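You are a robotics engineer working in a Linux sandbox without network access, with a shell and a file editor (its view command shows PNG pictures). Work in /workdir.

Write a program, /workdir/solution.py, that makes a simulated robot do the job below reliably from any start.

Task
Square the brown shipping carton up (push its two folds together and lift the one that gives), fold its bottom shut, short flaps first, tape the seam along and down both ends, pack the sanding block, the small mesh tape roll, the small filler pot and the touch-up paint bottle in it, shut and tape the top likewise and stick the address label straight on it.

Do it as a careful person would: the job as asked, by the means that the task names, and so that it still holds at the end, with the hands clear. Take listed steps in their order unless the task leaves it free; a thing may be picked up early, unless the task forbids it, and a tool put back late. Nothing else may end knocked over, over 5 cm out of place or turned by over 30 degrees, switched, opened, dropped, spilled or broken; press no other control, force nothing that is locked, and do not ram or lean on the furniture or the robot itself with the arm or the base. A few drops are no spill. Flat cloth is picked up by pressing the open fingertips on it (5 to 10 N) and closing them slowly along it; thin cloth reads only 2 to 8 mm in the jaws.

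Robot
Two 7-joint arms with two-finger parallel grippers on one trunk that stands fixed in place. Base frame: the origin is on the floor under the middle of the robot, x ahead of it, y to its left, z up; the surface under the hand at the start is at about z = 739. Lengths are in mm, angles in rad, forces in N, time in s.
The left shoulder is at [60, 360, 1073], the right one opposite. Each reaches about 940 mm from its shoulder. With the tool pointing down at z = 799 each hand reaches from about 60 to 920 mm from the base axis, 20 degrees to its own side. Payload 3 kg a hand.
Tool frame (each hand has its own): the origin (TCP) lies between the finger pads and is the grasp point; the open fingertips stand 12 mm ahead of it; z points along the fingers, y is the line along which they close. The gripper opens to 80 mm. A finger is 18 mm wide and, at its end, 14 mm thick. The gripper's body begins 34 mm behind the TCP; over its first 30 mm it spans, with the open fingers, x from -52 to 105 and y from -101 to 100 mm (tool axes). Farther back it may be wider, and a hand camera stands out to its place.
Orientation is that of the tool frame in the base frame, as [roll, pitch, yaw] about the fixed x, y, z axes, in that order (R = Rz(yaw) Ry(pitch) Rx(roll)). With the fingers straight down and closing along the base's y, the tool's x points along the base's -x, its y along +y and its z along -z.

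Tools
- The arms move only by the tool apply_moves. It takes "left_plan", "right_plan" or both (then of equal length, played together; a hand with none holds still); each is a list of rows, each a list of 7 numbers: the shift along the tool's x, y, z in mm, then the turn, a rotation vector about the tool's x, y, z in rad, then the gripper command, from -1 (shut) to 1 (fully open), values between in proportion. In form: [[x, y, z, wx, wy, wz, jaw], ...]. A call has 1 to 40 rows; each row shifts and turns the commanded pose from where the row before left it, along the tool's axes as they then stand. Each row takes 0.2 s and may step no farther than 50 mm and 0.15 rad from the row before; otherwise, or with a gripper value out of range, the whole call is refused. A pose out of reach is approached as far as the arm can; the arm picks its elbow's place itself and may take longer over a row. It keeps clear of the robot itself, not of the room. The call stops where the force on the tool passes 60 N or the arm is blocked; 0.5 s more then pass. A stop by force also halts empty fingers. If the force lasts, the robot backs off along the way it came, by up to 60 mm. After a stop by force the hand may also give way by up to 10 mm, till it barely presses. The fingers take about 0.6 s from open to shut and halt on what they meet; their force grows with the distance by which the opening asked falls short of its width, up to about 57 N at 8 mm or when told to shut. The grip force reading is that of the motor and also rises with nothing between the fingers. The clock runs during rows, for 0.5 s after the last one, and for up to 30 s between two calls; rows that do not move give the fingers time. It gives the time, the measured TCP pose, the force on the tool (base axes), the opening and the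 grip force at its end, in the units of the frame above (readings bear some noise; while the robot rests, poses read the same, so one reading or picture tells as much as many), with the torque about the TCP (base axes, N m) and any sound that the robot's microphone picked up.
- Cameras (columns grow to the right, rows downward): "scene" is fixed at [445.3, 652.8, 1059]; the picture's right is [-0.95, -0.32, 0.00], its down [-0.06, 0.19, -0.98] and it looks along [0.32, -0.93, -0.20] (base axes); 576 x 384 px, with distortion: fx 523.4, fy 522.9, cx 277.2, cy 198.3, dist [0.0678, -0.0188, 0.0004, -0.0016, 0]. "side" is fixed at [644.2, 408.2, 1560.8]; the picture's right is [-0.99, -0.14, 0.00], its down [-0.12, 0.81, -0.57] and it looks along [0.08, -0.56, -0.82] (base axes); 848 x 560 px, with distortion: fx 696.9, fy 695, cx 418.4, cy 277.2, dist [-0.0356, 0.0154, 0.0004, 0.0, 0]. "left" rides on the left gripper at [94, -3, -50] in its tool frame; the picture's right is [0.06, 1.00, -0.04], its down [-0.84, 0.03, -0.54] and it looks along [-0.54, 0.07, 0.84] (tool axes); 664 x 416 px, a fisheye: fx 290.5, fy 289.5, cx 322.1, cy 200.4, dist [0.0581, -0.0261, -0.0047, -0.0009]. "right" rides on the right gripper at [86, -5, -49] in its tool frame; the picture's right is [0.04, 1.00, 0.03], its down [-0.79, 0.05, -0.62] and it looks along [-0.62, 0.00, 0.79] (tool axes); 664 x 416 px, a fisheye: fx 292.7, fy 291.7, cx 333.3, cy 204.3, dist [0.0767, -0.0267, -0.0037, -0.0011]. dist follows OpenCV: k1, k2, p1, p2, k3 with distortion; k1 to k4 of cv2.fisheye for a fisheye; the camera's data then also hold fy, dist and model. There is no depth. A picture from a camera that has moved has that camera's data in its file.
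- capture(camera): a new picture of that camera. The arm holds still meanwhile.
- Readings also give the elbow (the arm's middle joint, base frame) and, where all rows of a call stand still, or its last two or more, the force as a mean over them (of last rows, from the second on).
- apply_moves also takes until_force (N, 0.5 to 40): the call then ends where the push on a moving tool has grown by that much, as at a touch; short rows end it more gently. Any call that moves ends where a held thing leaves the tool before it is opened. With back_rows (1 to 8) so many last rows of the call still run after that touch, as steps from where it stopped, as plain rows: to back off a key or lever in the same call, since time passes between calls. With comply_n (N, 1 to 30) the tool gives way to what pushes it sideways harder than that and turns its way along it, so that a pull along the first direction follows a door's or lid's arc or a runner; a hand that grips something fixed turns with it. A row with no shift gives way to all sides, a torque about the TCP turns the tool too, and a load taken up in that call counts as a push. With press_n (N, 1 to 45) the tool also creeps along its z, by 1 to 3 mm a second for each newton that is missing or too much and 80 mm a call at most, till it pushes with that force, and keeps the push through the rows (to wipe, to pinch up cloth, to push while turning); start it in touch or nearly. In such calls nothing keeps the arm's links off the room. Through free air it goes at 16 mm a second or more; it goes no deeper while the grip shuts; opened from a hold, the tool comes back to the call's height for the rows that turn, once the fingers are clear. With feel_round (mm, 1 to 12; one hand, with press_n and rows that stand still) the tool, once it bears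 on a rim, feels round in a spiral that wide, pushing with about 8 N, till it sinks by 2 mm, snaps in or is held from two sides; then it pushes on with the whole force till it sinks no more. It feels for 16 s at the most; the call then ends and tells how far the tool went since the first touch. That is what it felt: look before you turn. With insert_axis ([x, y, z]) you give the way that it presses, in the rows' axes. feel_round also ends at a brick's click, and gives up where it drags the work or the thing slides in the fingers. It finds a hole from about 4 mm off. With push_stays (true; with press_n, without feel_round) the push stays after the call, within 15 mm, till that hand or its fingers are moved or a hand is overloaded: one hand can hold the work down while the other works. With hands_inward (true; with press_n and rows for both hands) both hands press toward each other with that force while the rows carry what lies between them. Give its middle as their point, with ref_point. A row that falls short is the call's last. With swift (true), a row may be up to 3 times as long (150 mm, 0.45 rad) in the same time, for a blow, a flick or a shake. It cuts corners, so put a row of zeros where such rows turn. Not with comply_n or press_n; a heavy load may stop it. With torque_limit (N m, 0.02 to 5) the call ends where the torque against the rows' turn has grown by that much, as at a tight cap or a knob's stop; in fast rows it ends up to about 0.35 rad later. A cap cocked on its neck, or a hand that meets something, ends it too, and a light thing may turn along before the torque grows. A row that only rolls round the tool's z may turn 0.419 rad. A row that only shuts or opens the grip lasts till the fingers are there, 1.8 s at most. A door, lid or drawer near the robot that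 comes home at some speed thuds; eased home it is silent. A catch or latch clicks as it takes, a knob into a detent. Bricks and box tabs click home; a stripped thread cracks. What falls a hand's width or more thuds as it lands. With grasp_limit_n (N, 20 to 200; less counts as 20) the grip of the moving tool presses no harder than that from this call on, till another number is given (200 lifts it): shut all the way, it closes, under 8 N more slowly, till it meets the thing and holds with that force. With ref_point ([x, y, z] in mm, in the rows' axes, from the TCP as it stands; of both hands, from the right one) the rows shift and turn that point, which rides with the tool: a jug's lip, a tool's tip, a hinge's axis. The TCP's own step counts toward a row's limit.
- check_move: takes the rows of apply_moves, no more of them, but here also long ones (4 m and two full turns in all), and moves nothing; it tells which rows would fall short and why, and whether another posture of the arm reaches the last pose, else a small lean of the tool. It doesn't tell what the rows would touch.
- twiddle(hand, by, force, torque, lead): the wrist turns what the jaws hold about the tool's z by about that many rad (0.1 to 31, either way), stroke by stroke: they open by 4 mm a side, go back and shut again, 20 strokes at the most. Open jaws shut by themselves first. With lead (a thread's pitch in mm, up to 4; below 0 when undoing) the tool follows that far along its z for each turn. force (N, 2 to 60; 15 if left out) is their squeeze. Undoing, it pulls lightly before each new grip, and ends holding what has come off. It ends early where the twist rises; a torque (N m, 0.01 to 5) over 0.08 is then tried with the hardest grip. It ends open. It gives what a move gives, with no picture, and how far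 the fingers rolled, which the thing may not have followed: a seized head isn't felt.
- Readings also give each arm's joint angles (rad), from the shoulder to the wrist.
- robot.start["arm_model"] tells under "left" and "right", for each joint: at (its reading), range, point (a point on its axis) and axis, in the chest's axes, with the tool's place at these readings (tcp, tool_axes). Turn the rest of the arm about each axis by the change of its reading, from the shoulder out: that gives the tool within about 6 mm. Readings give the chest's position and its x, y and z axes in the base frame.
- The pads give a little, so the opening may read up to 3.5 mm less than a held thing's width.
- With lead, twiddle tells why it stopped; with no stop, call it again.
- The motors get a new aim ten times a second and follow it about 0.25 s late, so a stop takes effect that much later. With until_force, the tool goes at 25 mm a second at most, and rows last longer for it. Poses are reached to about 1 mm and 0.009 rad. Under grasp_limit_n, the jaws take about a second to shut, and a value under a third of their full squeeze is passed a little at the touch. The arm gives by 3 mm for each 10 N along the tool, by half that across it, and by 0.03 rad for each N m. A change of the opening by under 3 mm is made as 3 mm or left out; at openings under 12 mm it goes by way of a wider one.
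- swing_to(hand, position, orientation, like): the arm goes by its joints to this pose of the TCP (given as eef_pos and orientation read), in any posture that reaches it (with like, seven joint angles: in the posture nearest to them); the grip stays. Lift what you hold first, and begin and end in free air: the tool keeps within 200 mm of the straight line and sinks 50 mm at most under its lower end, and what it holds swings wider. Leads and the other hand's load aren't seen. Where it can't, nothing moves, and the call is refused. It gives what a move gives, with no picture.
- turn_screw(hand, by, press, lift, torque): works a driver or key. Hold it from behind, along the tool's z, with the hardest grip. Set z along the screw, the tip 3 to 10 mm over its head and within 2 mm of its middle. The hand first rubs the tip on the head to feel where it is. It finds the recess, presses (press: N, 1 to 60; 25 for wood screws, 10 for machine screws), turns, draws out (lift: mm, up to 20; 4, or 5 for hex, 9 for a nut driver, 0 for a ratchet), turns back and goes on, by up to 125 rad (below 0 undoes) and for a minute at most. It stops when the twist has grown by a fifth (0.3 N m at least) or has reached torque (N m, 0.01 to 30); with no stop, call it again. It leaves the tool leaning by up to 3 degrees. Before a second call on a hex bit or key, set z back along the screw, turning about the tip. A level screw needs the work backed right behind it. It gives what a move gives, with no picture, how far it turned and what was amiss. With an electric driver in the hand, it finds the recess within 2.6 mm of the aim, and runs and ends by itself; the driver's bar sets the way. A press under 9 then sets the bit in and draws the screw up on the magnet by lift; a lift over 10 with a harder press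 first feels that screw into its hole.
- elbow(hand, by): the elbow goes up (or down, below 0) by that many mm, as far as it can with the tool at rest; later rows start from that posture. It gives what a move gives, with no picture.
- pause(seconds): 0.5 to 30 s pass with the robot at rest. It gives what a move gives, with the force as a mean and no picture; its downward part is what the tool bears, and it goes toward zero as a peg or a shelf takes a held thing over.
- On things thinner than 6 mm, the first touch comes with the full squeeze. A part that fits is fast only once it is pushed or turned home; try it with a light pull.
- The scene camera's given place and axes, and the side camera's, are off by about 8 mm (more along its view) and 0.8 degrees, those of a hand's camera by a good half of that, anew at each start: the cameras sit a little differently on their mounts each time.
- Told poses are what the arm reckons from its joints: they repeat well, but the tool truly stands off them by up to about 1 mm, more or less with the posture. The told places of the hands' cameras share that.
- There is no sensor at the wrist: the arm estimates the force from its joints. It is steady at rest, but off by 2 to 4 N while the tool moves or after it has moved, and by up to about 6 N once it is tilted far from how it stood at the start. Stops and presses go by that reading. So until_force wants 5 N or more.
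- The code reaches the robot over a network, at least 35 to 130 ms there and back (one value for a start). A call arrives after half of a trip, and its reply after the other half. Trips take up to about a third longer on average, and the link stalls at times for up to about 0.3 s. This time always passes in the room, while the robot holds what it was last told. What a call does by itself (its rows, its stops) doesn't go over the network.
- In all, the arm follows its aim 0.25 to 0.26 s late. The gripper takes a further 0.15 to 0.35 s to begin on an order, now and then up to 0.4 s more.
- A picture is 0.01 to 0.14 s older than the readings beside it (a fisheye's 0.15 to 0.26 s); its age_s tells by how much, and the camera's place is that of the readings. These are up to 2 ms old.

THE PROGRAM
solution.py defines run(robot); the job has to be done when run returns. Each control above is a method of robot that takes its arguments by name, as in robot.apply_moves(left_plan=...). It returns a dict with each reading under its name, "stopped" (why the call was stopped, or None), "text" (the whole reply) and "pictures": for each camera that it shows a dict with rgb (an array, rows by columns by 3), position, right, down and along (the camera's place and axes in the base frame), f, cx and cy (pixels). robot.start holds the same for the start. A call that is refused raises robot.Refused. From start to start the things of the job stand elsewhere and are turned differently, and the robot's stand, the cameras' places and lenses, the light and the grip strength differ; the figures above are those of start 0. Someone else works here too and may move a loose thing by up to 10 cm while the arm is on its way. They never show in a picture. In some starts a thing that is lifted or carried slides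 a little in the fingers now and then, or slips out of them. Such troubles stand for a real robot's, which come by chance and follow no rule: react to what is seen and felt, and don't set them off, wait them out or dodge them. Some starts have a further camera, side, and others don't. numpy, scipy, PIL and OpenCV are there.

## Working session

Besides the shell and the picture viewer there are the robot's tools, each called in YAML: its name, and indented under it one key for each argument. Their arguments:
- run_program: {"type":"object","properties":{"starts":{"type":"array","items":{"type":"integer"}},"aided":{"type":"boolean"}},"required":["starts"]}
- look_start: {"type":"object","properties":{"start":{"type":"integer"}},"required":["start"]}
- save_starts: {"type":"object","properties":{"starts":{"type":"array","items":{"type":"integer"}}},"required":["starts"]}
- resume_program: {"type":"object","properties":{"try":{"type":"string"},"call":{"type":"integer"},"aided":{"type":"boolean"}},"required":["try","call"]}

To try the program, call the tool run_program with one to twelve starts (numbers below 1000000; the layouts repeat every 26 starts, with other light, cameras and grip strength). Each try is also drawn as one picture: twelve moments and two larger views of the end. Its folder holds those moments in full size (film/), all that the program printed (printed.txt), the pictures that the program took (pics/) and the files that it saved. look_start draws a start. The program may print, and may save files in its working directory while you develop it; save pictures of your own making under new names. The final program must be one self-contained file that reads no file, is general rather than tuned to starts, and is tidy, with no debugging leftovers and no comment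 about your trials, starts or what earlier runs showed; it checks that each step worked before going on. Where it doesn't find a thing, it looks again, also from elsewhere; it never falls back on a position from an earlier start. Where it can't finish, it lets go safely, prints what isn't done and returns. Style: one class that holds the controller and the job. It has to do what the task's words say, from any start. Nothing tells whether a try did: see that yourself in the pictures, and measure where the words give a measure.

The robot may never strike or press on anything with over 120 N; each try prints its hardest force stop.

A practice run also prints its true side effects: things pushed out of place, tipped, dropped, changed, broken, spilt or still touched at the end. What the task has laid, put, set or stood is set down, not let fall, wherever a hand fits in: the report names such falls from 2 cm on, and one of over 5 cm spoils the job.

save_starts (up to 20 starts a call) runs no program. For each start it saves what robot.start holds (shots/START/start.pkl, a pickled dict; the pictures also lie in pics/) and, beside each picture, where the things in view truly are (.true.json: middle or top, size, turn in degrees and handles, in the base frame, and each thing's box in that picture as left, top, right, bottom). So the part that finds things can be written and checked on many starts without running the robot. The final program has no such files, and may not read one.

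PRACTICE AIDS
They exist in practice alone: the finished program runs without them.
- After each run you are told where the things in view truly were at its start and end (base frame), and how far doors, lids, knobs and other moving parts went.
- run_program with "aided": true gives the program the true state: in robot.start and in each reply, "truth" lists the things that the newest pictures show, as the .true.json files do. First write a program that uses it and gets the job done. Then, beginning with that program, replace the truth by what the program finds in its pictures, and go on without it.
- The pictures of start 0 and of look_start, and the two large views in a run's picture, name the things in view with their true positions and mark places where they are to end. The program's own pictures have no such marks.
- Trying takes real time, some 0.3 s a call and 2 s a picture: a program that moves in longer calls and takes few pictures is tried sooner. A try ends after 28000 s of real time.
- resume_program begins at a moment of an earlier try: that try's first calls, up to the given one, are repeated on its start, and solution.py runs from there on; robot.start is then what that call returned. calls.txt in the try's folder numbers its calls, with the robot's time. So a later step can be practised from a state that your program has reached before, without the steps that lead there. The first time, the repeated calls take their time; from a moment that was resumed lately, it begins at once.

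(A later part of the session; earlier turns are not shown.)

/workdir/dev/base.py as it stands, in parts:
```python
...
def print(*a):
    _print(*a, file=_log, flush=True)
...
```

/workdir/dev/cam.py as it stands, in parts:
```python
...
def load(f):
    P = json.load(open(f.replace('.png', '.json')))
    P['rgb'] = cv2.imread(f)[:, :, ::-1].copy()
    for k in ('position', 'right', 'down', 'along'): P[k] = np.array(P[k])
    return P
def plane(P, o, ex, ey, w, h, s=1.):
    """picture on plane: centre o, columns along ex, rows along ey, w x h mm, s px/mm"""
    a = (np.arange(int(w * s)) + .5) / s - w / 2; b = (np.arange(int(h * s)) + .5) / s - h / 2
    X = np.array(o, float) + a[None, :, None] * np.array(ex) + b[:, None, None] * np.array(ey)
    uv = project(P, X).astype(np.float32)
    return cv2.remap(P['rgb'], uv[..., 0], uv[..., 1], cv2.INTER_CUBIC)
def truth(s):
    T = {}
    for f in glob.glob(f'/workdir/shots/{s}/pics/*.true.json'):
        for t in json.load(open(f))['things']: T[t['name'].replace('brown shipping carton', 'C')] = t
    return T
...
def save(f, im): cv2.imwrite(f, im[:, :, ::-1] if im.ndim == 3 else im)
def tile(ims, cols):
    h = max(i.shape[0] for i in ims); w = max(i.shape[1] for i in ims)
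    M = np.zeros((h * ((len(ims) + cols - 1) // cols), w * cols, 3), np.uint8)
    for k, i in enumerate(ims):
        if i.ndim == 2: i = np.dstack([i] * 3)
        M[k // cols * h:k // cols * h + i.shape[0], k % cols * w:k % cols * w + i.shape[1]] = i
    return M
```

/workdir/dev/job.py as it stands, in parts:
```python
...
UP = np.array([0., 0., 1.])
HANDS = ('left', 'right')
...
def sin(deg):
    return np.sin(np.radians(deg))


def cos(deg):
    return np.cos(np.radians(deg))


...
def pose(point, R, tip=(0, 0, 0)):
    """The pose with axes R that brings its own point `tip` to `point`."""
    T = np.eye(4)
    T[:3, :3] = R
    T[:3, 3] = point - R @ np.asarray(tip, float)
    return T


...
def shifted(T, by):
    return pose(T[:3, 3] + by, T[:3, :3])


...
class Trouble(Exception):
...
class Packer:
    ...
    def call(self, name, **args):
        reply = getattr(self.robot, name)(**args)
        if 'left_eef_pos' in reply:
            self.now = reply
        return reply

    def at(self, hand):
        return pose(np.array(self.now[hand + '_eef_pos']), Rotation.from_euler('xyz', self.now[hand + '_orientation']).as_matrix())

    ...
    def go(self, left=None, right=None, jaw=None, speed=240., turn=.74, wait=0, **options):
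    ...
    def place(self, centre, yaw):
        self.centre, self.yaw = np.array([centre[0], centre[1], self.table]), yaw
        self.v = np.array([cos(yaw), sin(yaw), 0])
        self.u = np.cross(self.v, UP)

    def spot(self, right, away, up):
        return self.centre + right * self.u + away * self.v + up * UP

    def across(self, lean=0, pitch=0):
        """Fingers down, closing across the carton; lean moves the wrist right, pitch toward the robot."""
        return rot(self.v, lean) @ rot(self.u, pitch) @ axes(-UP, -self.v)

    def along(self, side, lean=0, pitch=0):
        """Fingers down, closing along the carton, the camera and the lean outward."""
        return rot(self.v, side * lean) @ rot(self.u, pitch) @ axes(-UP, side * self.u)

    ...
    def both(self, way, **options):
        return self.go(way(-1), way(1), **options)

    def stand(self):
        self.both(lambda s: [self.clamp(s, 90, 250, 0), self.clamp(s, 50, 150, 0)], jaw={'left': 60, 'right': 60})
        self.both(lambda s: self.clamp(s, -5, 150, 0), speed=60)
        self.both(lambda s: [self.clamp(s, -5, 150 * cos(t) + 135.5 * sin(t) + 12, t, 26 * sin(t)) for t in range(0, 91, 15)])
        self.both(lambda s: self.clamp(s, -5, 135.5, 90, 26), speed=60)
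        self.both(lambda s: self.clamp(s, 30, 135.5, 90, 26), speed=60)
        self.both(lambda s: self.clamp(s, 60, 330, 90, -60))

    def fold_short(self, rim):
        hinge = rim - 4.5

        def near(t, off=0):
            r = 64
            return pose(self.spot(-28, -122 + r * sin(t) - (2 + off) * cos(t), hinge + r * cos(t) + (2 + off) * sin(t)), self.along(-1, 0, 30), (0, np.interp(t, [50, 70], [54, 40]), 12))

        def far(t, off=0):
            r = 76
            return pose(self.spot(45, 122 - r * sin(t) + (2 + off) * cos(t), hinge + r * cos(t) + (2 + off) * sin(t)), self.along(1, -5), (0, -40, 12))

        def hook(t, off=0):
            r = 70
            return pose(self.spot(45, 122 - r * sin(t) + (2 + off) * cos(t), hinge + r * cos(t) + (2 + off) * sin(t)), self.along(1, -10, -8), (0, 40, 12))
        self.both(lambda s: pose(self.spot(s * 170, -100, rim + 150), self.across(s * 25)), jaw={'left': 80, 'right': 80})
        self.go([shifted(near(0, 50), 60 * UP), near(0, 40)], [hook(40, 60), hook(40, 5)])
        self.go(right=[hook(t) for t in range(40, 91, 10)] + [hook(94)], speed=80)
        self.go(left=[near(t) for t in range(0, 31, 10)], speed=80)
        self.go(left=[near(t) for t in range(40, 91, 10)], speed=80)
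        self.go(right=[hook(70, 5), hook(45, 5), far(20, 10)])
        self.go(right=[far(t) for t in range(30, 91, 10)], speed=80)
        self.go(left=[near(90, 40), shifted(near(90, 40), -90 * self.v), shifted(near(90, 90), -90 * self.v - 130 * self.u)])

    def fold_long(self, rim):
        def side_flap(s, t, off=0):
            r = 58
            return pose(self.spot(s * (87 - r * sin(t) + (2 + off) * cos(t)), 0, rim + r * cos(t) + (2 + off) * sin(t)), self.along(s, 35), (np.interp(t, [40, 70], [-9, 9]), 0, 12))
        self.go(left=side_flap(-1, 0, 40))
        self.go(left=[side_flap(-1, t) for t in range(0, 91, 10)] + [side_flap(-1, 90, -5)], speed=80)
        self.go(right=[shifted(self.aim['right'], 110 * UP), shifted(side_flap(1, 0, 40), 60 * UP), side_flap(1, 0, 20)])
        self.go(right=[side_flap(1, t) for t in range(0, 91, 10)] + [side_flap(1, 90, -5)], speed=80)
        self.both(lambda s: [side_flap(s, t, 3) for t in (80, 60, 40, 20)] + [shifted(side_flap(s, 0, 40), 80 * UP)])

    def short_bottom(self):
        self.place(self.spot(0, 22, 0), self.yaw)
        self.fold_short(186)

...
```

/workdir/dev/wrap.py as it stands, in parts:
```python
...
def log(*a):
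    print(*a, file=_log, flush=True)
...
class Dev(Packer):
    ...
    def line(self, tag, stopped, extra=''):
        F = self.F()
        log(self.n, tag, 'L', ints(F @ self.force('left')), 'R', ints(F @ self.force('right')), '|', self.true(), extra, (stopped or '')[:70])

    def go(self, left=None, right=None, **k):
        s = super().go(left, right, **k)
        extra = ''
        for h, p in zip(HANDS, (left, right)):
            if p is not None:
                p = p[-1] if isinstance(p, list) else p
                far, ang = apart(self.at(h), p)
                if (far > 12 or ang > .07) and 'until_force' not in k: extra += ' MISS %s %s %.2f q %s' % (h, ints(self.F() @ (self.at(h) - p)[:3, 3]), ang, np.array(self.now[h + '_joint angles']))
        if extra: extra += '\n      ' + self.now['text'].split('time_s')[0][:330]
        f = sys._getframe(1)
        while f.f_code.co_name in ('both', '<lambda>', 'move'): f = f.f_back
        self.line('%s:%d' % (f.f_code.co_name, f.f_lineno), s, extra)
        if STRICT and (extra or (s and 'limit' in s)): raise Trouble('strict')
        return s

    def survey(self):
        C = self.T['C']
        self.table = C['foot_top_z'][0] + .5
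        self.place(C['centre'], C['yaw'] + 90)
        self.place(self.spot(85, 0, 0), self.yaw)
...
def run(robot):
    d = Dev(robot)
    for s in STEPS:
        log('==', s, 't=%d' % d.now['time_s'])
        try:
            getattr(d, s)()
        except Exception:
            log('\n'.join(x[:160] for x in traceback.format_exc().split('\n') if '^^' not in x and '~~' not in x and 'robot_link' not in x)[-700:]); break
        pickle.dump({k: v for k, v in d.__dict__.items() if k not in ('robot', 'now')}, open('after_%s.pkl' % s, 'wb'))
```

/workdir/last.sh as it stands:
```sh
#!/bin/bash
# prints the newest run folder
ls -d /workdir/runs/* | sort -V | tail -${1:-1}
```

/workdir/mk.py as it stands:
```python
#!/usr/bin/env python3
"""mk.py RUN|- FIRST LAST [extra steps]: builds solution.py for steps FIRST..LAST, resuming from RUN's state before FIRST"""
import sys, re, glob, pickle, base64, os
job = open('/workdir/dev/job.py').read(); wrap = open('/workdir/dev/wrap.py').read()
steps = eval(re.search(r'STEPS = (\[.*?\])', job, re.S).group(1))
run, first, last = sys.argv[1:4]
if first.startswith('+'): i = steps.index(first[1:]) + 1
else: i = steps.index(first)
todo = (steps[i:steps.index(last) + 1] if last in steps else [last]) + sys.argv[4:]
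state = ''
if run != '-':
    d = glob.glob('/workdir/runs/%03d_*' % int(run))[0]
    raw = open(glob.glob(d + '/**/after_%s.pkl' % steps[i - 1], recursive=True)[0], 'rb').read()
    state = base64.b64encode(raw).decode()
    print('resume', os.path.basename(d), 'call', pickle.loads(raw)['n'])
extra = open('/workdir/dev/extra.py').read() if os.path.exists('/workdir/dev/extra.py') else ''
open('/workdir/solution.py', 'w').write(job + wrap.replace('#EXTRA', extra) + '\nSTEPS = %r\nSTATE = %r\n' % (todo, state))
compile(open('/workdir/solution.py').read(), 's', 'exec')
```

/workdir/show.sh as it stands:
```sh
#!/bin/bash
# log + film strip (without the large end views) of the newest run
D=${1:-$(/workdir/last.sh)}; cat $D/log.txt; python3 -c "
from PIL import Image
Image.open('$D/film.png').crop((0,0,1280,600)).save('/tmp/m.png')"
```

resume_program:
  try: "014_start8"
  call: 19
  aided: true

```text
start 8: the program ran to its end; ended at 53 s after 2 calls; force stops 0; side effects: none; picture: runs/017_start8/film.png
truly, at the start (base frame, mm): brown shipping carton middle [670.0, -77.0, 737.0], turned -107.0 degrees; sanding block middle [687.0, 216.0, 754.0], turned 61.0 degrees; brown shipping carton inside top [628.0, -64.0, 824.0], turned -107.0 degrees; small mesh tape roll middle [688.0, 297.0, 765.0], turned -178.0 degrees; small filler pot middle [836.0, 300.0, 767.0], turned -134.0 degrees; touch-up paint bottle middle [812.0, 216.0, 775.0], turned 78.0 degrees; address label middle [884.0, -267.0, 810.0], turned -86.0 degrees; brown shipping carton back bottom flap middle [530.0, -211.0, 747.0], turned to 0.0 degrees (shut 90.0, open 0.0); touch-up goods board middle [763.0, 259.0, 741.0], turned -96.0 degrees; brown shipping carton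 back wall middle [620.0, -239.0, 747.0], turned to 178.0 degrees (shut 90.0, open 0.0); brown shipping carton left bottom flap middle [595.0, -17.0, 744.0], turned to 0.0 degrees (shut 90.0, open 0.0); brown shipping carton back top flap middle [710.0, -267.0, 747.0], turned to 0.0 degrees (shut 90.0, open 0.0); brown shipping carton front bottom flap middle [581.0, -49.0, 737.0], turned to 0.0 degrees (shut 90.0, open 0.0); brown shipping carton left wall middle [681.0, -43.0, 744.0], turned to 2.0 degrees (shut 90.0, open 0.0); brown shipping carton front top flap middle [760.0, -105.0, 737.0], turned to 0.0 degrees (shut 90.0, open 0.0); red tape gun middle [702.0, -464.0, 764.0], turned -39.0 degrees
truly, at the end (base frame, mm): brown shipping carton middle [711.0, -66.0, 872.0], turned 163.0 degrees; sanding block middle [687.0, 216.0, 754.0], turned 61.0 degrees; small mesh tape roll middle [688.0, 297.0, 765.0], turned -178.0 degrees; small filler pot middle [836.0, 300.0, 767.0], turned -134.0 degrees; touch-up paint bottle middle [812.0, 216.0, 775.0], turned 78.0 degrees; address label middle [884.0, -267.0, 810.0], turned -86.0 degrees; brown shipping carton left bottom flap middle [760.0, -166.0, 948.0], turned to 47.4 degrees (shut 90.0, open 0.0); brown shipping carton right bottom flap middle [557.0, -107.0, 962.0], turned to 0.2 degrees (shut 90.0, open 0.0); brown shipping carton left wall middle [789.0, -181.0, 872.0], turned to 81.0 degrees (shut 90.0, open 0.0); brown shipping carton back bottom flap middle [634.0, -222.0, 966.0], turned to 0.1 degrees (shut 90.0, open 0.0); brown shipping carton right wall middle [556.0, -107.0, 872.0], turned to 81.0 degrees (shut 90.0, open 0.0); brown shipping carton front bottom flap middle [713.0, -61.0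, 965.0], turned to -7.0 degrees (shut 90.0, open 0.0); brown shipping carton back wall middle [634.0, -222.0, 872.0], turned to 99.0 degrees (shut 90.0, open 0.0); brown shipping carton left top flap middle [789.0, -181.0, 782.0], turned to 0.0 degrees (shut 90.0, open 0.0); brown shipping carton right top flap middle [557.0, -107.0, 782.0], turned to 1.3 degrees (shut 90.0, open 0.0); label feeder middle [910.0, -265.0, 773.0], turned -86.0 degrees
truly, parts that move: brown shipping carton back bottom flap turns from 90 (shut) to 0 (open) degrees: 0 at the start, 0 to 0.1 on the way, 0.1 at the end; brown shipping carton back wall turns from 90 (shut) to 0 (open) degrees: 178 at the start, 99 to 178 on the way, 99 at the end; brown shipping carton left bottom flap turns from 90 (shut) to 0 (open) degrees: 0 at the start, 0 to 47.4 on the way, 47.4 at the end; brown shipping carton back top flap turns from 90 (shut) to 0 (open) degrees: 0 at the start, 0 to 0.1 on the way, 0.1 at the end; brown shipping carton front bottom flap turns from 90 (shut) to 0 (open) degrees: 0 at the start, -7 to 0 on the way, -7 at the end; brown shipping carton left wall turns from 90 (shut) to 0 (open) degrees: 2 at the start, 2 to 81 on the way, 81 at the end; brown shipping carton front top flap turns from 90 (shut) to 0 (open) degrees: 0 at the start, -0.4 to 0 on the way, -0.4 at the end; brown shipping carton right bottom flap turns from 90 (shut) to 0 (open) degrees: 0.2 at the start, 0.2 to 0.2 on the way, 0.2 at the end
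```

```bash
cd /workdir && ./show.sh
```

```text
== short_bottom t=46
20 fold_short:203 L 0,-2,-1 R -1,1,-2 | c=0,0,136 yaw0 tilt90 th81 b:47/0/-7/0 t:/1/0/0  
21 fold_short:204 L 1,0,-2 R -1,0,-3 | c=0,0,136 yaw0 tilt90 th81 b:47/0/-7/0 t:/1/0/0  MISS left 0,-10,61 0.01 q [ 0.1 -0.   0.7  2.3 -0.6  0.4 -0.5] MISS right 9,19,40 0.12 q [-2.8 -1.1  2.4  0.5  0.6  1.8 -1.1]
       
Traceback (most recent call last):
  File "solution.py", line 307, in run
    getattr(d, s)()
  File "solution.py", line 224, in short_bottom
    self.fold_short(186)
  File "solution.py", line 204, in fold_short
    self.go([shifted(near(0, 50), 60 * UP), near(0, 40)], [hook(40, 60), hook(40, 5)])
  File "solution.py", line 292, in go
    if STRICT and (extra or (s and 'limit' in s)): raise Trouble('strict')
<run_path>.Trouble: strict
```

```bash
cd /workdir && python3 - <<'EOF'
import sys,os; sys.path.insert(0,'dev')
from cam import *
print(pickle.load(open('shots/8/start.pkl','rb'))['text'][-300:])
ims=[]
for s in range(13):
    T=truth(s); z=T['C']['foot_top_z'][0]
    f=f'shots/{s}/pics/000_side.png'
    if not os.path.exists(f): f=f'shots/{s}/pics/000_scene.png'
    P=load(f)
    im=plane(P,[720,-150,z],[0,-1,0],[-1,0,0],1100,640,.38)
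    for x in (500,600,700,800): cv2.line(im,(0,int((320-(x-720))*.38)),(12,int((320-(x-720))*.38)),(0,255,255))
    cv2.putText(im,str(s),(15,15),0,.6,(255,255,0),2)
    ims.append(im)
save('/tmp/m.png',tile(ims,4))
EOF
```

```text
 [0.0, 0.0, 0.0]
right_torque: [0.0, 0.0, 0.0]
right_finger_gap: 80.0
right_finger_force: 0.1
right_joint angles: [0.141, -0.173, 0.094, 2.189, 0.016, 1.122, 0.227]
right_elbow: [84.9, -348.0, 1398.2]
chest position: [0.1, -0.1, 1073.0]
chest axes: [[1.0, 0.0, 0.0], [0.0, 1.0, 0.0], [0.0, 0.0, 1.0]]
```

View /tmp/m.png

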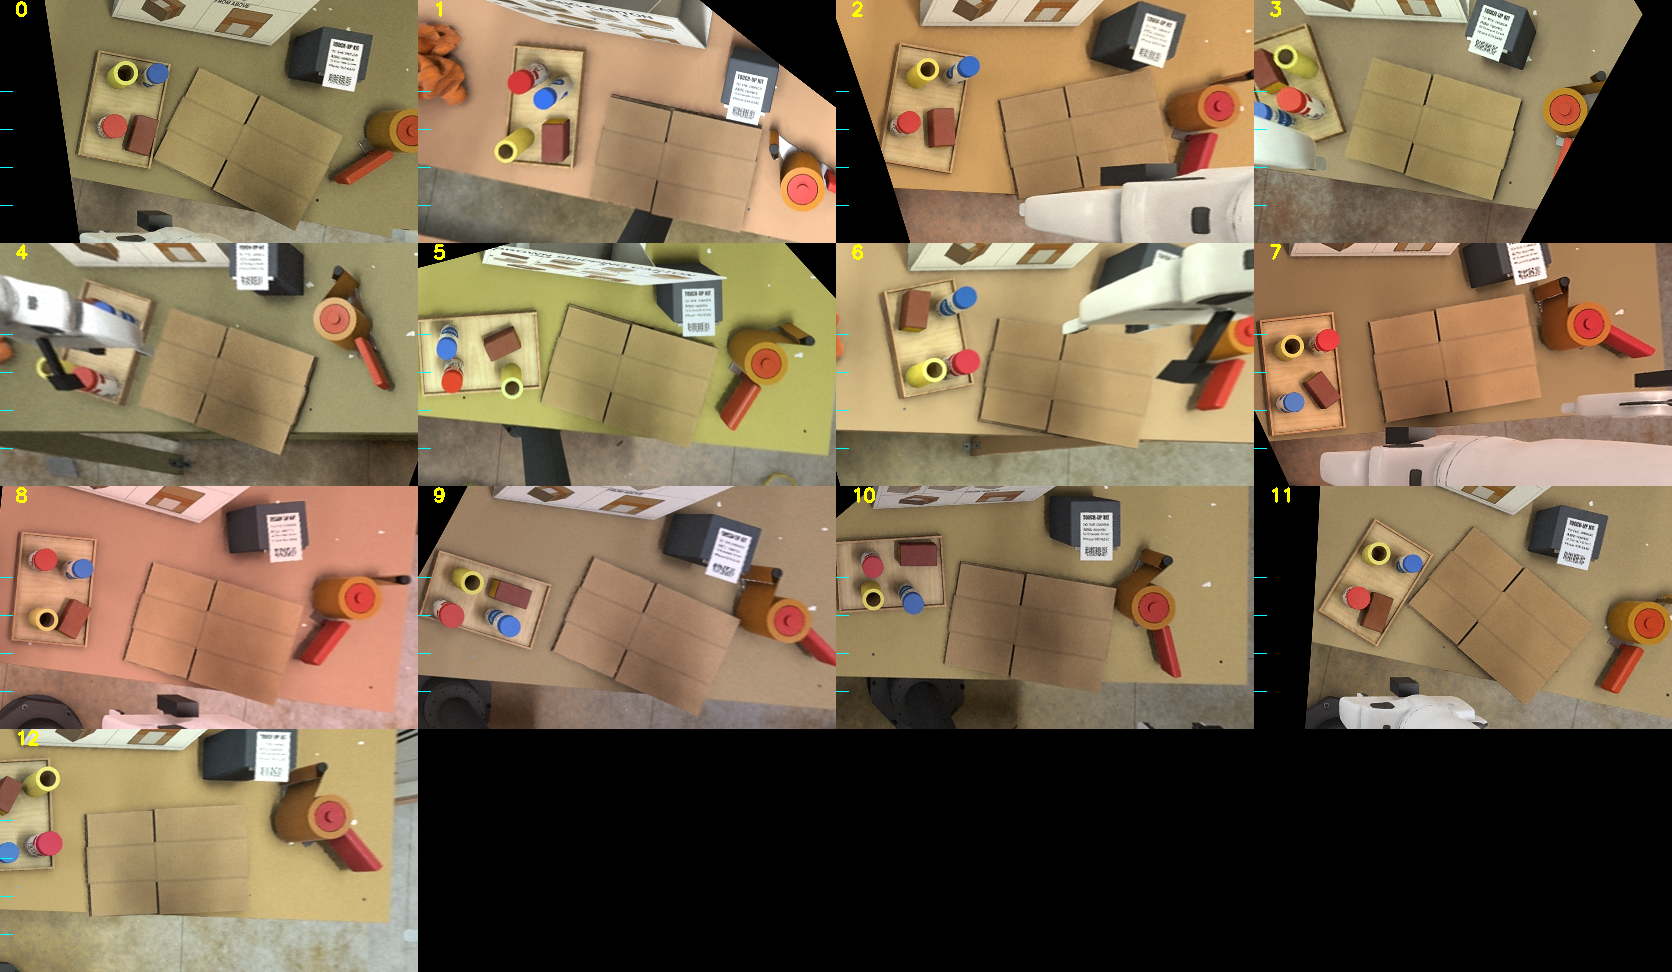

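```bash
cd /workdir && python3 - <<'EOF'
s=open('dev/job.py').read()
s=s.replace("self.along(1, -10, -8)","self.along(1, 0, 0)").replace("[hook(40, 60), hook(40, 5)]","[shifted(hook(45), 50 * UP - 40 * self.v), hook(45, 12)]").replace("[hook(t) for t in range(40, 91, 10)] + [hook(94)]","[hook(t) for t in range(50, 91, 10)] + [hook(99)]")
s=s.replace("t, 26 * sin(t))","t)").replace("90, 26)","90)").replace("self.spot(0, 22, 0)","self.spot(0, -4, 0)").replace("self.along(1, -5)","self.along(1, 0)")
open('dev/job.py','w').write(s)
s=open('dev/wrap.py').read()
s=s.replace("self.now['text'].split('time_s')[0][:330]","' '.join(x for x in self.now['text'].split('\\n') if not x.startswith(('left_', 'right_', 'chest', 'time_s')))[:330]")
s=s.replace("        except Exception:\n","        except Trouble as e:\n            log('TROUBLE', e); break\n        except Exception:\n")
open('dev/wrap.py','w').write(s)
EOF
./mk.py 14 stand long_bottom
```

```text
resume 014_start8 call 13
```

resume_program:
  try: "014_start8"
  call: 13
  aided: true

```text
start 8: the program ran to its end; ended at 64 s after 13 calls; force stops 1, the hardest at 75 N; side effects: owner carton left bottom is still touched; owner carton right bottom is still touched; owner carton back bottom is still touched; picture: runs/018_start8/film.png
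truly, at the start (base frame, mm): brown shipping carton middle [670.0, -77.0, 737.0], turned -107.0 degrees; sanding block middle [687.0, 216.0, 754.0], turned 61.0 degrees; brown shipping carton inside top [628.0, -64.0, 824.0], turned -107.0 degrees; small mesh tape roll middle [688.0, 297.0, 765.0], turned -178.0 degrees; small filler pot middle [836.0, 300.0, 767.0], turned -134.0 degrees; touch-up paint bottle middle [812.0, 216.0, 775.0], turned 78.0 degrees; address label middle [884.0, -267.0, 810.0], turned -86.0 degrees; brown shipping carton back bottom flap middle [530.0, -211.0, 747.0], turned to 0.0 degrees (shut 90.0, open 0.0); touch-up goods board middle [763.0, 259.0, 741.0], turned -96.0 degrees; brown shipping carton back wall middle [620.0, -239.0, 747.0], turned to 178.0 degrees (shut 90.0, open 0.0); brown shipping carton left bottom flap middle [595.0, -17.0, 744.0], turned to 0.0 degrees (shut 90.0, open 0.0); brown shipping carton back top flap middle [710.0, -267.0, 747.0], turned to 0.0 degrees (shut 90.0, open 0.0); brown shipping carton front bottom flap middle [581.0, -49.0, 737.0], turned to 0.0 degrees (shut 90.0, open 0.0); brown shipping carton left wall middle [681.0, -43.0, 744.0], turned to 2.0 degrees (shut 90.0, open 0.0); brown shipping carton front top flap middle [760.0, -105.0, 737.0], turned to 0.0 degrees (shut 90.0, open 0.0); red tape gun middle [702.0, -464.0, 764.0], turned -39.0 degrees
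truly, at the end (base frame, mm): brown shipping carton middle [709.0, -53.0, 872.0], turned 146.0 degrees; sanding block middle [687.0, 216.0, 754.0], turned 61.0 degrees; brown shipping carton inside top [660.0, -125.0, 916.0], turned 146.0 degrees; small mesh tape roll middle [688.0, 297.0, 765.0], turned -178.0 degrees; small filler pot middle [836.0, 300.0, 767.0], turned -134.0 degrees; touch-up paint bottle middle [812.0, 216.0, 775.0], turned 78.0 degrees; address label middle [884.0, -267.0, 810.0], turned -86.0 degrees; brown shipping carton right bottom flap middle [592.0, -80.0, 920.0], turned to 88.7 degrees (shut 90.0, open 0.0); brown shipping carton back bottom flap middle [606.0, -193.0, 966.0], turned to 0.0 degrees (shut 90.0, open 0.0); brown shipping carton right wall middle [557.0, -54.0, 872.0], turned to 87.7 degrees (shut 90.0, open 0.0); brown shipping carton left bottom flap middle [728.0, -170.0, 941.0], turned to 59.0 degrees (shut 90.0, open 0.0); brown shipping carton back wall middle [606.0, -193.0, 872.0], turned to 92.3 degrees (shut 90.0, open 0.0); brown shipping carton right top flap middle [558.0, -55.0, 782.0], turned to 1.1 degrees (shut 90.0, open 0.0); brown shipping carton front bottom flap middle [710.0, -52.0, 966.0], turned to -1.4 degrees (shut 90.0, open 0.0); brown shipping carton left wall middle [758.0, -192.0, 872.0], turned to 87.7 degrees (shut 90.0, open 0.0); brown shipping carton back top flap middle [606.0, -192.0, 778.0], turned to 0.7 degrees (shut 90.0, open 0.0)
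truly, parts that move: brown shipping carton back bottom flap turns from 90 (shut) to 0 (open) degrees: 0 at the start, 0 to 1.3 on the way, 0 at the end; brown shipping carton back wall turns from 90 (shut) to 0 (open) degrees: 178 at the start, 90 to 178 on the way, 92.3 at the end; brown shipping carton left bottom flap turns from 90 (shut) to 0 (open) degrees: 0 at the start, 0 to 99.9 on the way, 59 at the end; brown shipping carton back top flap turns from 90 (shut) to 0 (open) degrees: 0 at the start, -0.4 to 2.7 on the way, 0.7 at the end; brown shipping carton front bottom flap turns from 90 (shut) to 0 (open) degrees: 0 at the start, -9.1 to 0 on the way, -1.4 at the end; brown shipping carton left wall turns from 90 (shut) to 0 (open) degrees: 2 at the start, 2 to 90 on the way, 87.7 at the end; brown shipping carton front top flap turns from 90 (shut) to 0 (open) degrees: 0 at the start, 0 to 0.5 on the way, 0.4 at the end; brown shipping carton left top flap turns from 90 (shut) to 0 (open) degrees: 0 at the start, 0 to 0 on the way, 0 at the end
```

```bash
cd /workdir && ./show.sh
```

```text
== stand t=31
14 stand:182 L 0,-2,-1 R -1,0,-6 | c=-12,1,123 yaw-1 tilt84 th84 b:48//-4/0 t:0//0/0  
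15 stand:183 L -10,-3,4 R 10,1,-4 | c=-1,2,124 yaw-2 tilt90 th90 b:48//-1/0 t:0//0/0  
16 stand:184 L -7,-3,0 R 6,2,-2 | c=-1,-19,136 yaw0 tilt90 th79 b:48//-9/0 t:0//0/0  
17 stand:185 L -7,-2,-1 R 5,1,-3 | c=-1,-19,136 yaw0 tilt90 th79 b:48//-9/0 t:0//0/0  
18 stand:186 L 0,-2,-1 R -3,0,-3 | c=0,-19,136 yaw0 tilt90 th81 b:47//-7/0 t:0//0/0  
19 stand:187 L 0,-3,-1 R -2,1,-4 | c=0,-19,136 yaw0 tilt90 th81 b:47//-7/0 t:0//0/0  
== short_bottom t=46
20 fold_short:203 L 1,-2,-1 R -1,0,-3 | c=0,-15,136 yaw0 tilt90 th81 b:47//-7/0 t:0//0/0  
21 fold_short:204 L 0,1,0 R 0,0,-3 | c=0,-15,136 yaw0 tilt90 th81 b:47//-7/0 t:0//0/0  
22 fold_short:205 L 0,1,0 R 0,0,6 | c=-13,-15,136 yaw-7 tilt90 th88 b:100//-2/0 t:0//0/1  
23 fold_short:206 L -3,-4,0 R 0,3,7 | c=-16,-7,138 yaw-11 tilt90 th88 b:100//-2/1 t:0//0/3  
24 fold_short:207 L -2,-5,6 R 2,5,7 | c=-20,7,136 yaw-16 tilt90 th88 b:96//-1/1 t:0//0/1  
25 fold_short:208 L 0,-2,4 R -1,0,0 | c=-20,7,136 yaw-15 tilt90 th88 b:56//-1/1 t:0//0/1  
26 fold_short:209 L -1,-2,3 R 0,1,1 | c=-15,5,136 yaw-17 tilt90 th88 b:60//-1/0 t:0//0/1  MISS right 1,8,39 0.07 q [-2.1 -0.5  2.2  1.9  0.5  1.1 -1.3]
      right joints allow a turn about the tool's z of: [3.665, -2.443] stops so far: 1, the hardest at 75 N stopped in row 8 (right hand): the force on the tool passed its limit at 75 N (the readings are from after the stop); the commanded pose is now the measured one stopped in row 8 (right hand): the force on the tool passed its limit 
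TROUBLE strict
```

```bash
cd /workdir && cat > dev/extra.py <<'EOF'
    def creep(self):
        self.aim = {h: self.at(h) for h in HANDS}
        self.jaw = {h: 80 for h in HANDS}
        self.call('pause', seconds=30)
        self.call('pause', seconds=30)
        L, R = self.aim['left'], self.aim['right']
        self.go(left=[shifted(L, 30 * UP - 6 * self.v), shifted(L, 70 * UP - 40 * self.v)], speed=80, wait=5)
        self.go(right=[shifted(R, 30 * UP + 6 * self.v), shifted(R, 70 * UP + 25 * self.v)], speed=80, wait=5)
        self.go(jaw={'left': 80}, wait=38)
EOF
./mk.py 18 short_bottom creep
```

```text
resume 018_start8 call 19
```

resume_program:
  try: "018_start8"
  call: 24
  aided: true

```text
start 8: the program ran to its end; ended at 136 s after 5 calls; force stops 0; side effects: none; picture: runs/019_start8/film.png
truly, at the start (base frame, mm): brown shipping carton middle [670.0, -77.0, 737.0], turned -107.0 degrees; sanding block middle [687.0, 216.0, 754.0], turned 61.0 degrees; brown shipping carton inside top [628.0, -64.0, 824.0], turned -107.0 degrees; small mesh tape roll middle [688.0, 297.0, 765.0], turned -178.0 degrees; small filler pot middle [836.0, 300.0, 767.0], turned -134.0 degrees; touch-up paint bottle middle [812.0, 216.0, 775.0], turned 78.0 degrees; address label middle [884.0, -267.0, 810.0], turned -86.0 degrees; brown shipping carton back bottom flap middle [530.0, -211.0, 747.0], turned to 0.0 degrees (shut 90.0, open 0.0); touch-up goods board middle [763.0, 259.0, 741.0], turned -96.0 degrees; brown shipping carton back wall middle [620.0, -239.0, 747.0], turned to 178.0 degrees (shut 90.0, open 0.0); brown shipping carton left bottom flap middle [595.0, -17.0, 744.0], turned to 0.0 degrees (shut 90.0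, open 0.0); brown shipping carton back top flap middle [710.0, -267.0, 747.0], turned to 0.0 degrees (shut 90.0, open 0.0); brown shipping carton front bottom flap middle [581.0, -49.0, 737.0], turned to 0.0 degrees (shut 90.0, open 0.0); brown shipping carton left wall middle [681.0, -43.0, 744.0], turned to 2.0 degrees (shut 90.0, open 0.0); brown shipping carton front top flap middle [760.0, -105.0, 737.0], turned to 0.0 degrees (shut 90.0, open 0.0); red tape gun middle [702.0, -464.0, 764.0], turned -39.0 degrees
truly, at the end (base frame, mm): brown shipping carton middle [711.0, -49.0, 872.0], turned 148.0 degrees; sanding block middle [687.0, 216.0, 754.0], turned 61.0 degrees; small mesh tape roll middle [688.0, 297.0, 765.0], turned -178.0 degrees; small filler pot middle [836.0, 300.0, 767.0], turned -134.0 degrees; touch-up paint bottle middle [812.0, 216.0, 775.0], turned 78.0 degrees; address label middle [884.0, -267.0, 810.0], turned -86.0 degrees; brown shipping carton left bottom flap middle [734.0, -164.0, 942.0], turned to 57.1 degrees (shut 90.0, open 0.0); brown shipping carton right bottom flap middle [586.0, -75.0, 945.0], turned to 52.4 degrees (shut 90.0, open 0.0); brown shipping carton right wall middle [558.0, -55.0, 872.0], turned to 86.5 degrees (shut 90.0, open 0.0); brown shipping carton left wall middle [764.0, -185.0, 872.0], turned to 86.5 degrees (shut 90.0, open 0.0); brown shipping carton back bottom flap middle [610.0, -191.0, 966.0], turned to -0.9 degrees (shut 90.0, open 0.0); brown shipping carton front bottom flap middle [712.0, -48.0, 966.0], turned to -1.4 degrees (shut 90.0, open 0.0); brown shipping carton back wall middle [611.0, -191.0, 872.0], turned to 93.5 degrees (shut 90.0, open 0.0); brown shipping carton right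 top flap middle [558.0, -55.0, 782.0], turned to 1.1 degrees (shut 90.0, open 0.0); brown shipping carton left top flap middle [764.0, -185.0, 782.0], turned to 0.0 degrees (shut 90.0, open 0.0); brown shipping carton back top flap middle [611.0, -190.0, 778.0], turned to 0.0 degrees (shut 90.0, open 0.0)
truly, parts that move: brown shipping carton back bottom flap turns from 90 (shut) to 0 (open) degrees: 0 at the start, -0.9 to 1.4 on the way, -0.9 at the end; brown shipping carton back wall turns from 90 (shut) to 0 (open) degrees: 178 at the start, 90.2 to 178 on the way, 93.5 at the end; brown shipping carton left bottom flap turns from 90 (shut) to 0 (open) degrees: 0 at the start, 0 to 99.9 on the way, 57.1 at the end; brown shipping carton back top flap turns from 90 (shut) to 0 (open) degrees: 0 at the start, -0.4 to 2.7 on the way, 0 at the end; brown shipping carton front bottom flap turns from 90 (shut) to 0 (open) degrees: 0 at the start, -9.1 to 0 on the way, -1.4 at the end; brown shipping carton left wall turns from 90 (shut) to 0 (open) degrees: 2 at the start, 2 to 89.8 on the way, 86.5 at the end; brown shipping carton front top flap turns from 90 (shut) to 0 (open) degrees: 0 at the start, 0 to 0.6 on the way, 0.6 at the end; brown shipping carton left top flap turns from 90 (shut) to 0 (open) degrees: 0 at the start, 0 to 0 on the way, 0 at the end
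```

```bash
cd /workdir && ./show.sh
```

```text
== creep t=59
22 creep:306 L 0,0,-2 R -2,1,8 | c=-21,2,136 yaw-16 tilt90 th88 b:97/75/-1/1 t:0/1/1/0  
23 creep:307 L 0,0,-1 R -1,-1,-2 | c=-19,4,136 yaw-15 tilt90 th86 b:57/52/-1/-1 t:0/1/1/0  
24 creep:308 L 0,0,-2 R -1,-1,-2 | c=-19,4,136 yaw-15 tilt90 th86 b:57/52/-1/-1 t:0/1/1/0  
```

```bash
cd /workdir
python3 - <<'EOF'
s=open('dev/job.py').read()
a=s.index("    def fold_short(self"); b=s.index("    def fold_long(self")
s=s[:a]+'''    def fold_short(self, rim):
        hinge = rim - 4.5

        def near(a, t, off=0):
            r = 64
            return pose(self.spot(a, -122 + r * sin(t) - (2 + off) * cos(t), hinge + r * cos(t) + (2 + off) * sin(t)), self.along(-1, 0, 30), (0, np.interp(t, [50, 70], [54, 40]), 12))

        def far(t, off=0):
            r = 76
            return pose(self.spot(45, 122 - r * sin(t) + (2 + off) * cos(t), hinge + r * cos(t) + (2 + off) * sin(t)), self.along(1, 0), (0, -40, 12))

        def hook(t, off=0):
            r = 70
            return pose(self.spot(45, 122 - r * sin(t) + (2 + off) * cos(t), hinge + r * cos(t) + (2 + off) * sin(t)), self.along(1, 0, 0), (0, 40, 12))
        self.both(lambda s: pose(self.spot(s * 170, -100, rim + 150), self.across(s * 25)), jaw={'left': 80, 'right': 80})
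        self.locate()
        self.go([shifted(near(20, 0, 50), 60 * UP), near(20, 0, 40)], [shifted(hook(45), 50 * UP - 40 * self.v), hook(45, 12)])
        self.go(right=[hook(t) for t in range(50, 91, 10)] + [hook(99)], speed=80)
        self.go(left=[near(20, t) for t in range(0, 101, 10)], speed=80)
        self.go([near(20, t, 8) for t in (80, 60, 30)], [hook(70, 5), hook(45, 5), shifted(hook(45), 50 * UP - 40 * self.v)])
        self.locate()
        self.go(near(-28, 30), far(30))
        self.go(left=[near(-28, t) for t in range(40, 91, 10)], speed=80)
        self.go(right=[far(t) for t in range(30, 91, 10)], speed=80)
        self.go(left=[near(-28, 90, 40), shifted(near(-28, 90, 40), -90 * self.v), shifted(near(-28, 90, 90), -90 * self.v - 130 * self.u)])

'''+s[b:]
s=s.replace("        self.place(self.spot(0, -4, 0), self.yaw)\n","")
s=s.replace("135.5 * sin(t) + 12, t)","135.5 * sin(t) + 12, t, 15 * sin(t))").replace("135.5, 90)","135.5, 90, 15)")
open('dev/job.py','w').write(s)
s=open('dev/wrap.py').read()
s=s.replace("#EXTRA",'''
    def locate(self):
        self.call('capture', camera='side') if max(self.T[k]['n'] for k in ('C left wall', 'C right wall', 'C back wall')) < self.n else 0
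        T = {k: t for k, t in self.T.items() if t['n'] == self.n}
        yaw = self.yaw + (T['C']['yaw'] - self.yaw + 45) % 90 - 45
        for a, b in (('C', 'C back wall'), ('C left wall', 'C right wall')):
            if a in T and b in T:
                return self.place((np.array(T[a]['centre']) + T[b]['centre']) / 2, yaw)
        raise Trouble('no truth')
#EXTRA''')
open('dev/wrap.py','w').write(s)
EOF
rm dev/extra.py; ./mk.py 18 short_bottom long_bottom
```

```text
resume 018_start8 call 19
```

resume_program:
  try: "018_start8"
  call: 19
  aided: true

```text
start 8: the program ran to its end; ended at 50 s after 1 calls; force stops 0; side effects: none; picture: runs/020_start8/film.png
truly, at the start (base frame, mm): brown shipping carton middle [670.0, -77.0, 737.0], turned -107.0 degrees; sanding block middle [687.0, 216.0, 754.0], turned 61.0 degrees; brown shipping carton inside top [628.0, -64.0, 824.0], turned -107.0 degrees; small mesh tape roll middle [688.0, 297.0, 765.0], turned -178.0 degrees; small filler pot middle [836.0, 300.0, 767.0], turned -134.0 degrees; touch-up paint bottle middle [812.0, 216.0, 775.0], turned 78.0 degrees; address label middle [884.0, -267.0, 810.0], turned -86.0 degrees; brown shipping carton back bottom flap middle [530.0, -211.0, 747.0], turned to 0.0 degrees (shut 90.0, open 0.0); touch-up goods board middle [763.0, 259.0, 741.0], turned -96.0 degrees; brown shipping carton back wall middle [620.0, -239.0, 747.0], turned to 178.0 degrees (shut 90.0, open 0.0); brown shipping carton left bottom flap middle [595.0, -17.0, 744.0], turned to 0.0 degrees (shut 90.0, open 0.0); brown shipping carton back top flap middle [710.0, -267.0, 747.0], turned to 0.0 degrees (shut 90.0, open 0.0); brown shipping carton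 front bottom flap middle [581.0, -49.0, 737.0], turned to 0.0 degrees (shut 90.0, open 0.0); brown shipping carton left wall middle [681.0, -43.0, 744.0], turned to 2.0 degrees (shut 90.0, open 0.0); brown shipping carton front top flap middle [760.0, -105.0, 737.0], turned to 0.0 degrees (shut 90.0, open 0.0); red tape gun middle [702.0, -464.0, 764.0], turned -39.0 degrees
truly, at the end (base frame, mm): brown shipping carton middle [671.0, -54.0, 872.0], turned 163.0 degrees; sanding block middle [687.0, 216.0, 754.0], turned 61.0 degrees; small mesh tape roll middle [688.0, 297.0, 765.0], turned -178.0 degrees; small filler pot middle [836.0, 300.0, 767.0], turned -134.0 degrees; touch-up paint bottle middle [812.0, 216.0, 775.0], turned 78.0 degrees; address label middle [884.0, -267.0, 810.0], turned -86.0 degrees; brown shipping carton back bottom flap middle [595.0, -210.0, 966.0], turned to -0.0 degrees (shut 90.0, open 0.0); brown shipping carton front bottom flap middle [673.0, -49.0, 965.0], turned to -7.0 degrees (shut 90.0, open 0.0); brown shipping carton right bottom flap middle [517.0, -95.0, 962.0], turned to 0.2 degrees (shut 90.0, open 0.0); brown shipping carton back wall middle [595.0, -210.0, 872.0], turned to 99.1 degrees (shut 90.0, open 0.0); brown shipping carton right wall middle [517.0, -95.0, 872.0], turned to 80.9 degrees (shut 90.0, open 0.0); brown shipping carton left bottom flap middle [721.0, -154.0, 948.0], turned to 47.3 degrees (shut 90.0, open 0.0); brown shipping carton back top flap middle [595.0, -210.0, 778.0], turned to -0.4 degrees (shut 90.0, open 0.0); brown shipping carton front top flap middle [671.0, -54.0, 778.0], turned to -0.0 degrees (shut 90.0, open 0.0); brown shipping carton left wall middle [749.0, -168.0, 872.0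], turned to 80.9 degrees (shut 90.0, open 0.0); brown shipping carton right top flap middle [518.0, -95.0, 782.0], turned to 1.1 degrees (shut 90.0, open 0.0)
truly, parts that move: brown shipping carton back bottom flap turns from 90 (shut) to 0 (open) degrees: 0 at the start, 0 to 0 on the way, -0 at the end; brown shipping carton back wall turns from 90 (shut) to 0 (open) degrees: 178 at the start, 90.2 to 178 on the way, 99.1 at the end; brown shipping carton left bottom flap turns from 90 (shut) to 0 (open) degrees: 0 at the start, 0 to 47.7 on the way, 47.3 at the end; brown shipping carton back top flap turns from 90 (shut) to 0 (open) degrees: 0 at the start, -0.4 to 0 on the way, -0.4 at the end; brown shipping carton front bottom flap turns from 90 (shut) to 0 (open) degrees: 0 at the start, -9.1 to 0 on the way, -7 at the end; brown shipping carton left wall turns from 90 (shut) to 0 (open) degrees: 2 at the start, 2 to 89.8 on the way, 80.9 at the end; brown shipping carton front top flap turns from 90 (shut) to 0 (open) degrees: 0 at the start, 0 to 0 on the way, -0 at the end; brown shipping carton left top flap turns from 90 (shut) to 0 (open) degrees: 0 at the start, 0 to 0 on the way, 0 at the end
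```

```bash
cd /workdir && ./show.sh
```

```text
== short_bottom t=46
20 fold_short:203 L 1,-2,-1 R -2,0,-2 | c=0,-19,136 yaw0 tilt90 th81 b:47/0/-7/0 t:0/1/0/0  
Traceback (most recent call last):
  File "solution.py", line 318, in run
    getattr(d, s)()
  File "solution.py", line 226, in short_bottom
    self.fold_short(186)
  File "solution.py", line 204, in fold_short
    self.locate()
  File "solution.py", line 304, in locate
    self.call('capture', camera='side') if max(self.T[k]['n'] for k in ('C left wall', 'C right wall', 'C back wall')) < self.n else 0
  File "solution.py", line 304, in <genexpr>
    self.call('capture', camera='side') if max(self.T[k]['n'] for k in ('C left wall', 'C right wall', 'C back wall')) < self.n else 0
KeyError: 'C right wall'
```

```bash
cd /workdir && sed -i "/self.call('capture', camera='side') if max/d" dev/wrap.py && ./mk.py 18 short_bottom long_bottom
```

```text
resume 018_start8 call 19
```

resume_program:
  try: "018_start8"
  call: 19
  aided: true

```text
start 8: the program ran to its end; ended at 68 s after 9 calls; force stops 0; side effects: owner carton left bottom is still touched; owner carton right bottom is still touched; picture: runs/021_start8/film.png
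truly, at the start (base frame, mm): brown shipping carton middle [670.0, -77.0, 737.0], turned -107.0 degrees; sanding block middle [687.0, 216.0, 754.0], turned 61.0 degrees; brown shipping carton inside top [628.0, -64.0, 824.0], turned -107.0 degrees; small mesh tape roll middle [688.0, 297.0, 765.0], turned -178.0 degrees; small filler pot middle [836.0, 300.0, 767.0], turned -134.0 degrees; touch-up paint bottle middle [812.0, 216.0, 775.0], turned 78.0 degrees; address label middle [884.0, -267.0, 810.0], turned -86.0 degrees; brown shipping carton back bottom flap middle [530.0, -211.0, 747.0], turned to 0.0 degrees (shut 90.0, open 0.0); touch-up goods board middle [763.0, 259.0, 741.0], turned -96.0 degrees; brown shipping carton back wall middle [620.0, -239.0, 747.0], turned to 178.0 degrees (shut 90.0, open 0.0); brown shipping carton left bottom flap middle [595.0, -17.0, 744.0], turned to 0.0 degrees (shut 90.0, open 0.0); brown shipping carton back top flap middle [710.0, -267.0, 747.0], turned to 0.0 degrees (shut 90.0, open 0.0); brown shipping carton front bottom flap middle [581.0, -49.0, 737.0], turned to 0.0 degrees (shut 90.0, open 0.0); brown shipping carton left wall middle [681.0, -43.0, 744.0], turned to 2.0 degrees (shut 90.0, open 0.0); brown shipping carton front top flap middle [760.0, -105.0, 737.0], turned to 0.0 degrees (shut 90.0, open 0.0); red tape gun middle [702.0, -464.0, 764.0], turned -39.0 degrees
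truly, at the end (base frame, mm): brown shipping carton middle [712.0, -55.0, 872.0], turned 154.0 degrees; sanding block middle [687.0, 216.0, 754.0], turned 61.0 degrees; small mesh tape roll middle [688.0, 297.0, 765.0], turned -178.0 degrees; small filler pot middle [836.0, 300.0, 767.0], turned -134.0 degrees; touch-up paint bottle middle [812.0, 216.0, 775.0], turned 78.0 degrees; address label middle [884.0, -267.0, 810.0], turned -86.0 degrees; brown shipping carton right bottom flap middle [599.0, -98.0, 918.0], turned to 90.3 degrees (shut 90.0, open 0.0); brown shipping carton back bottom flap middle [628.0, -209.0, 966.0], turned to -1.5 degrees (shut 90.0, open 0.0); brown shipping carton right wall middle [561.0, -77.0, 872.0], turned to 87.7 degrees (shut 90.0, open 0.0); brown shipping carton back wall middle [629.0, -208.0, 872.0], turned to 92.3 degrees (shut 90.0, open 0.0); brown shipping carton left bottom flap middle [741.0, -165.0, 918.0], turned to 90.4 degrees (shut 90.0, open 0.0); brown shipping carton front bottom flap middle [712.0, -54.0, 966.0], turned to -1.3 degrees (shut 90.0, open 0.0); brown shipping carton right top flap middle [562.0, -77.0, 782.0], turned to 1.1 degrees (shut 90.0, open 0.0); brown shipping carton back top flap middle [629.0, -207.0, 778.0], turned to 0.6 degrees (shut 90.0, open 0.0); brown shipping carton front top flap middle [712.0, -56.0, 778.0], turned to 0.6 degrees (shut 90.0, open 0.0); label feeder middle [910.0, -265.0, 773.0], turned -86.0 degrees
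truly, parts that move: brown shipping carton back bottom flap turns from 90 (shut) to 0 (open) degrees: 0 at the start, -1.5 to 1.6 on the way, -1.5 at the end; brown shipping carton back wall turns from 90 (shut) to 0 (open) degrees: 178 at the start, 87.9 to 178 on the way, 92.3 at the end; brown shipping carton left bottom flap turns from 90 (shut) to 0 (open) degrees: 0 at the start, 0 to 97.4 on the way, 90.4 at the end; brown shipping carton back top flap turns from 90 (shut) to 0 (open) degrees: 0 at the start, -0.4 to 0.8 on the way, 0.6 at the end; brown shipping carton front bottom flap turns from 90 (shut) to 0 (open) degrees: 0 at the start, -7 to 0 on the way, -1.3 at the end; brown shipping carton left wall turns from 90 (shut) to 0 (open) degrees: 2 at the start, 2 to 2 on the way, 2 at the end; brown shipping carton front top flap turns from 90 (shut) to 0 (open) degrees: 0 at the start, 0 to 0.6 on the way, 0.6 at the end; brown shipping carton right bottom flap turns from 90 (shut) to 0 (open) degrees: 0.2 at the start, 0.2 to 101.1 on the way, 90.3 at the end
```

```bash
cd /workdir && ./show.sh
```

```text
== short_bottom t=46
20 fold_short:203 L 1,-2,-1 R -1,0,-3 | c=0,-19,136 yaw0 tilt90 th81 b:47/0/-7/0 t:/1/0/0  
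21 fold_short:205 L 0,1,0 R -2,1,-1 | c=0,0,136 yaw0 tilt90 th81 b:47/0/-7/0 t:/1/0/0  
22 fold_short:206 L 0,1,0 R -2,-1,3 | c=-13,-4,136 yaw-7 tilt90 th88 b:97/0/-2/0 t:/1/0/0  
23 fold_short:207 L 0,-4,4 R -1,5,4 | c=-16,16,136 yaw-9 tilt90 th92 b:97/101/-1/2 t:/1/0/1  
24 fold_short:208 L 0,0,0 R -1,-1,-1 | c=-15,25,136 yaw-8 tilt90 th87 b:55/58/-1/-1 t:/1/1/1  
25 fold_short:210 L 0,-1,0 R 0,2,0 | c=0,0,136 yaw0 tilt90 th87 b:55/58/-1/-1 t:/1/1/1  
26 fold_short:211 L 0,-2,3 R 0,0,-2 | c=2,12,136 yaw-1 tilt90 th88 b:55/89/-1/-2 t:/1/0/1  
27 fold_short:212 L 0,0,2 R 0,1,2 | c=2,12,136 yaw-1 tilt90 th88 b:90/91/-1/-2 t:/1/0/1  
28 fold_short:213 L 2,1,-1 R -1,2,3 | c=2,12,136 yaw-1 tilt90 th88 b:90/90/-1/-2 t:/1/1/1  MISS left 129,90,-69 0.00 q [ 0.   0.5  0.6  2.  -1.1  0.4 -0.5]
      left hand out of reach, approached as far as the arm can: row 1 (row 1: the arm would meet the other arm; short by 19.0 mm and 0.0 rad) left joints allow a turn about the tool's z of: [0.175, 0.0] 
TROUBLE strict
```

```bash
cd /workdir && python3 - <<'EOF'
s=open('dev/job.py').read()
s=s.replace("self.along(-1, 0, 30), (0, np.interp(t, [50, 70], [54, 40]), 12))","self.along(-1, 8, 35), (0, np.interp(t, [45, 65], [54, 40]), 12))")
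s=s.replace("self.go(left=[near(-28, 90, 40), shifted(near(-28, 90, 40), -90 * self.v), shifted(near(-28, 90, 90), -90 * self.v - 130 * self.u)])",
"self.go(left=[shifted(near(-28, 90, 10), -8 * self.v), shifted(near(-28, 90, 20), -105 * self.v), shifted(near(-28, 90, 60), -105 * self.v - 130 * self.u)])")
open('dev/job.py','w').write(s)
EOF
./mk.py 18 short_bottom long_bottom
```

```text
resume 018_start8 call 19
```

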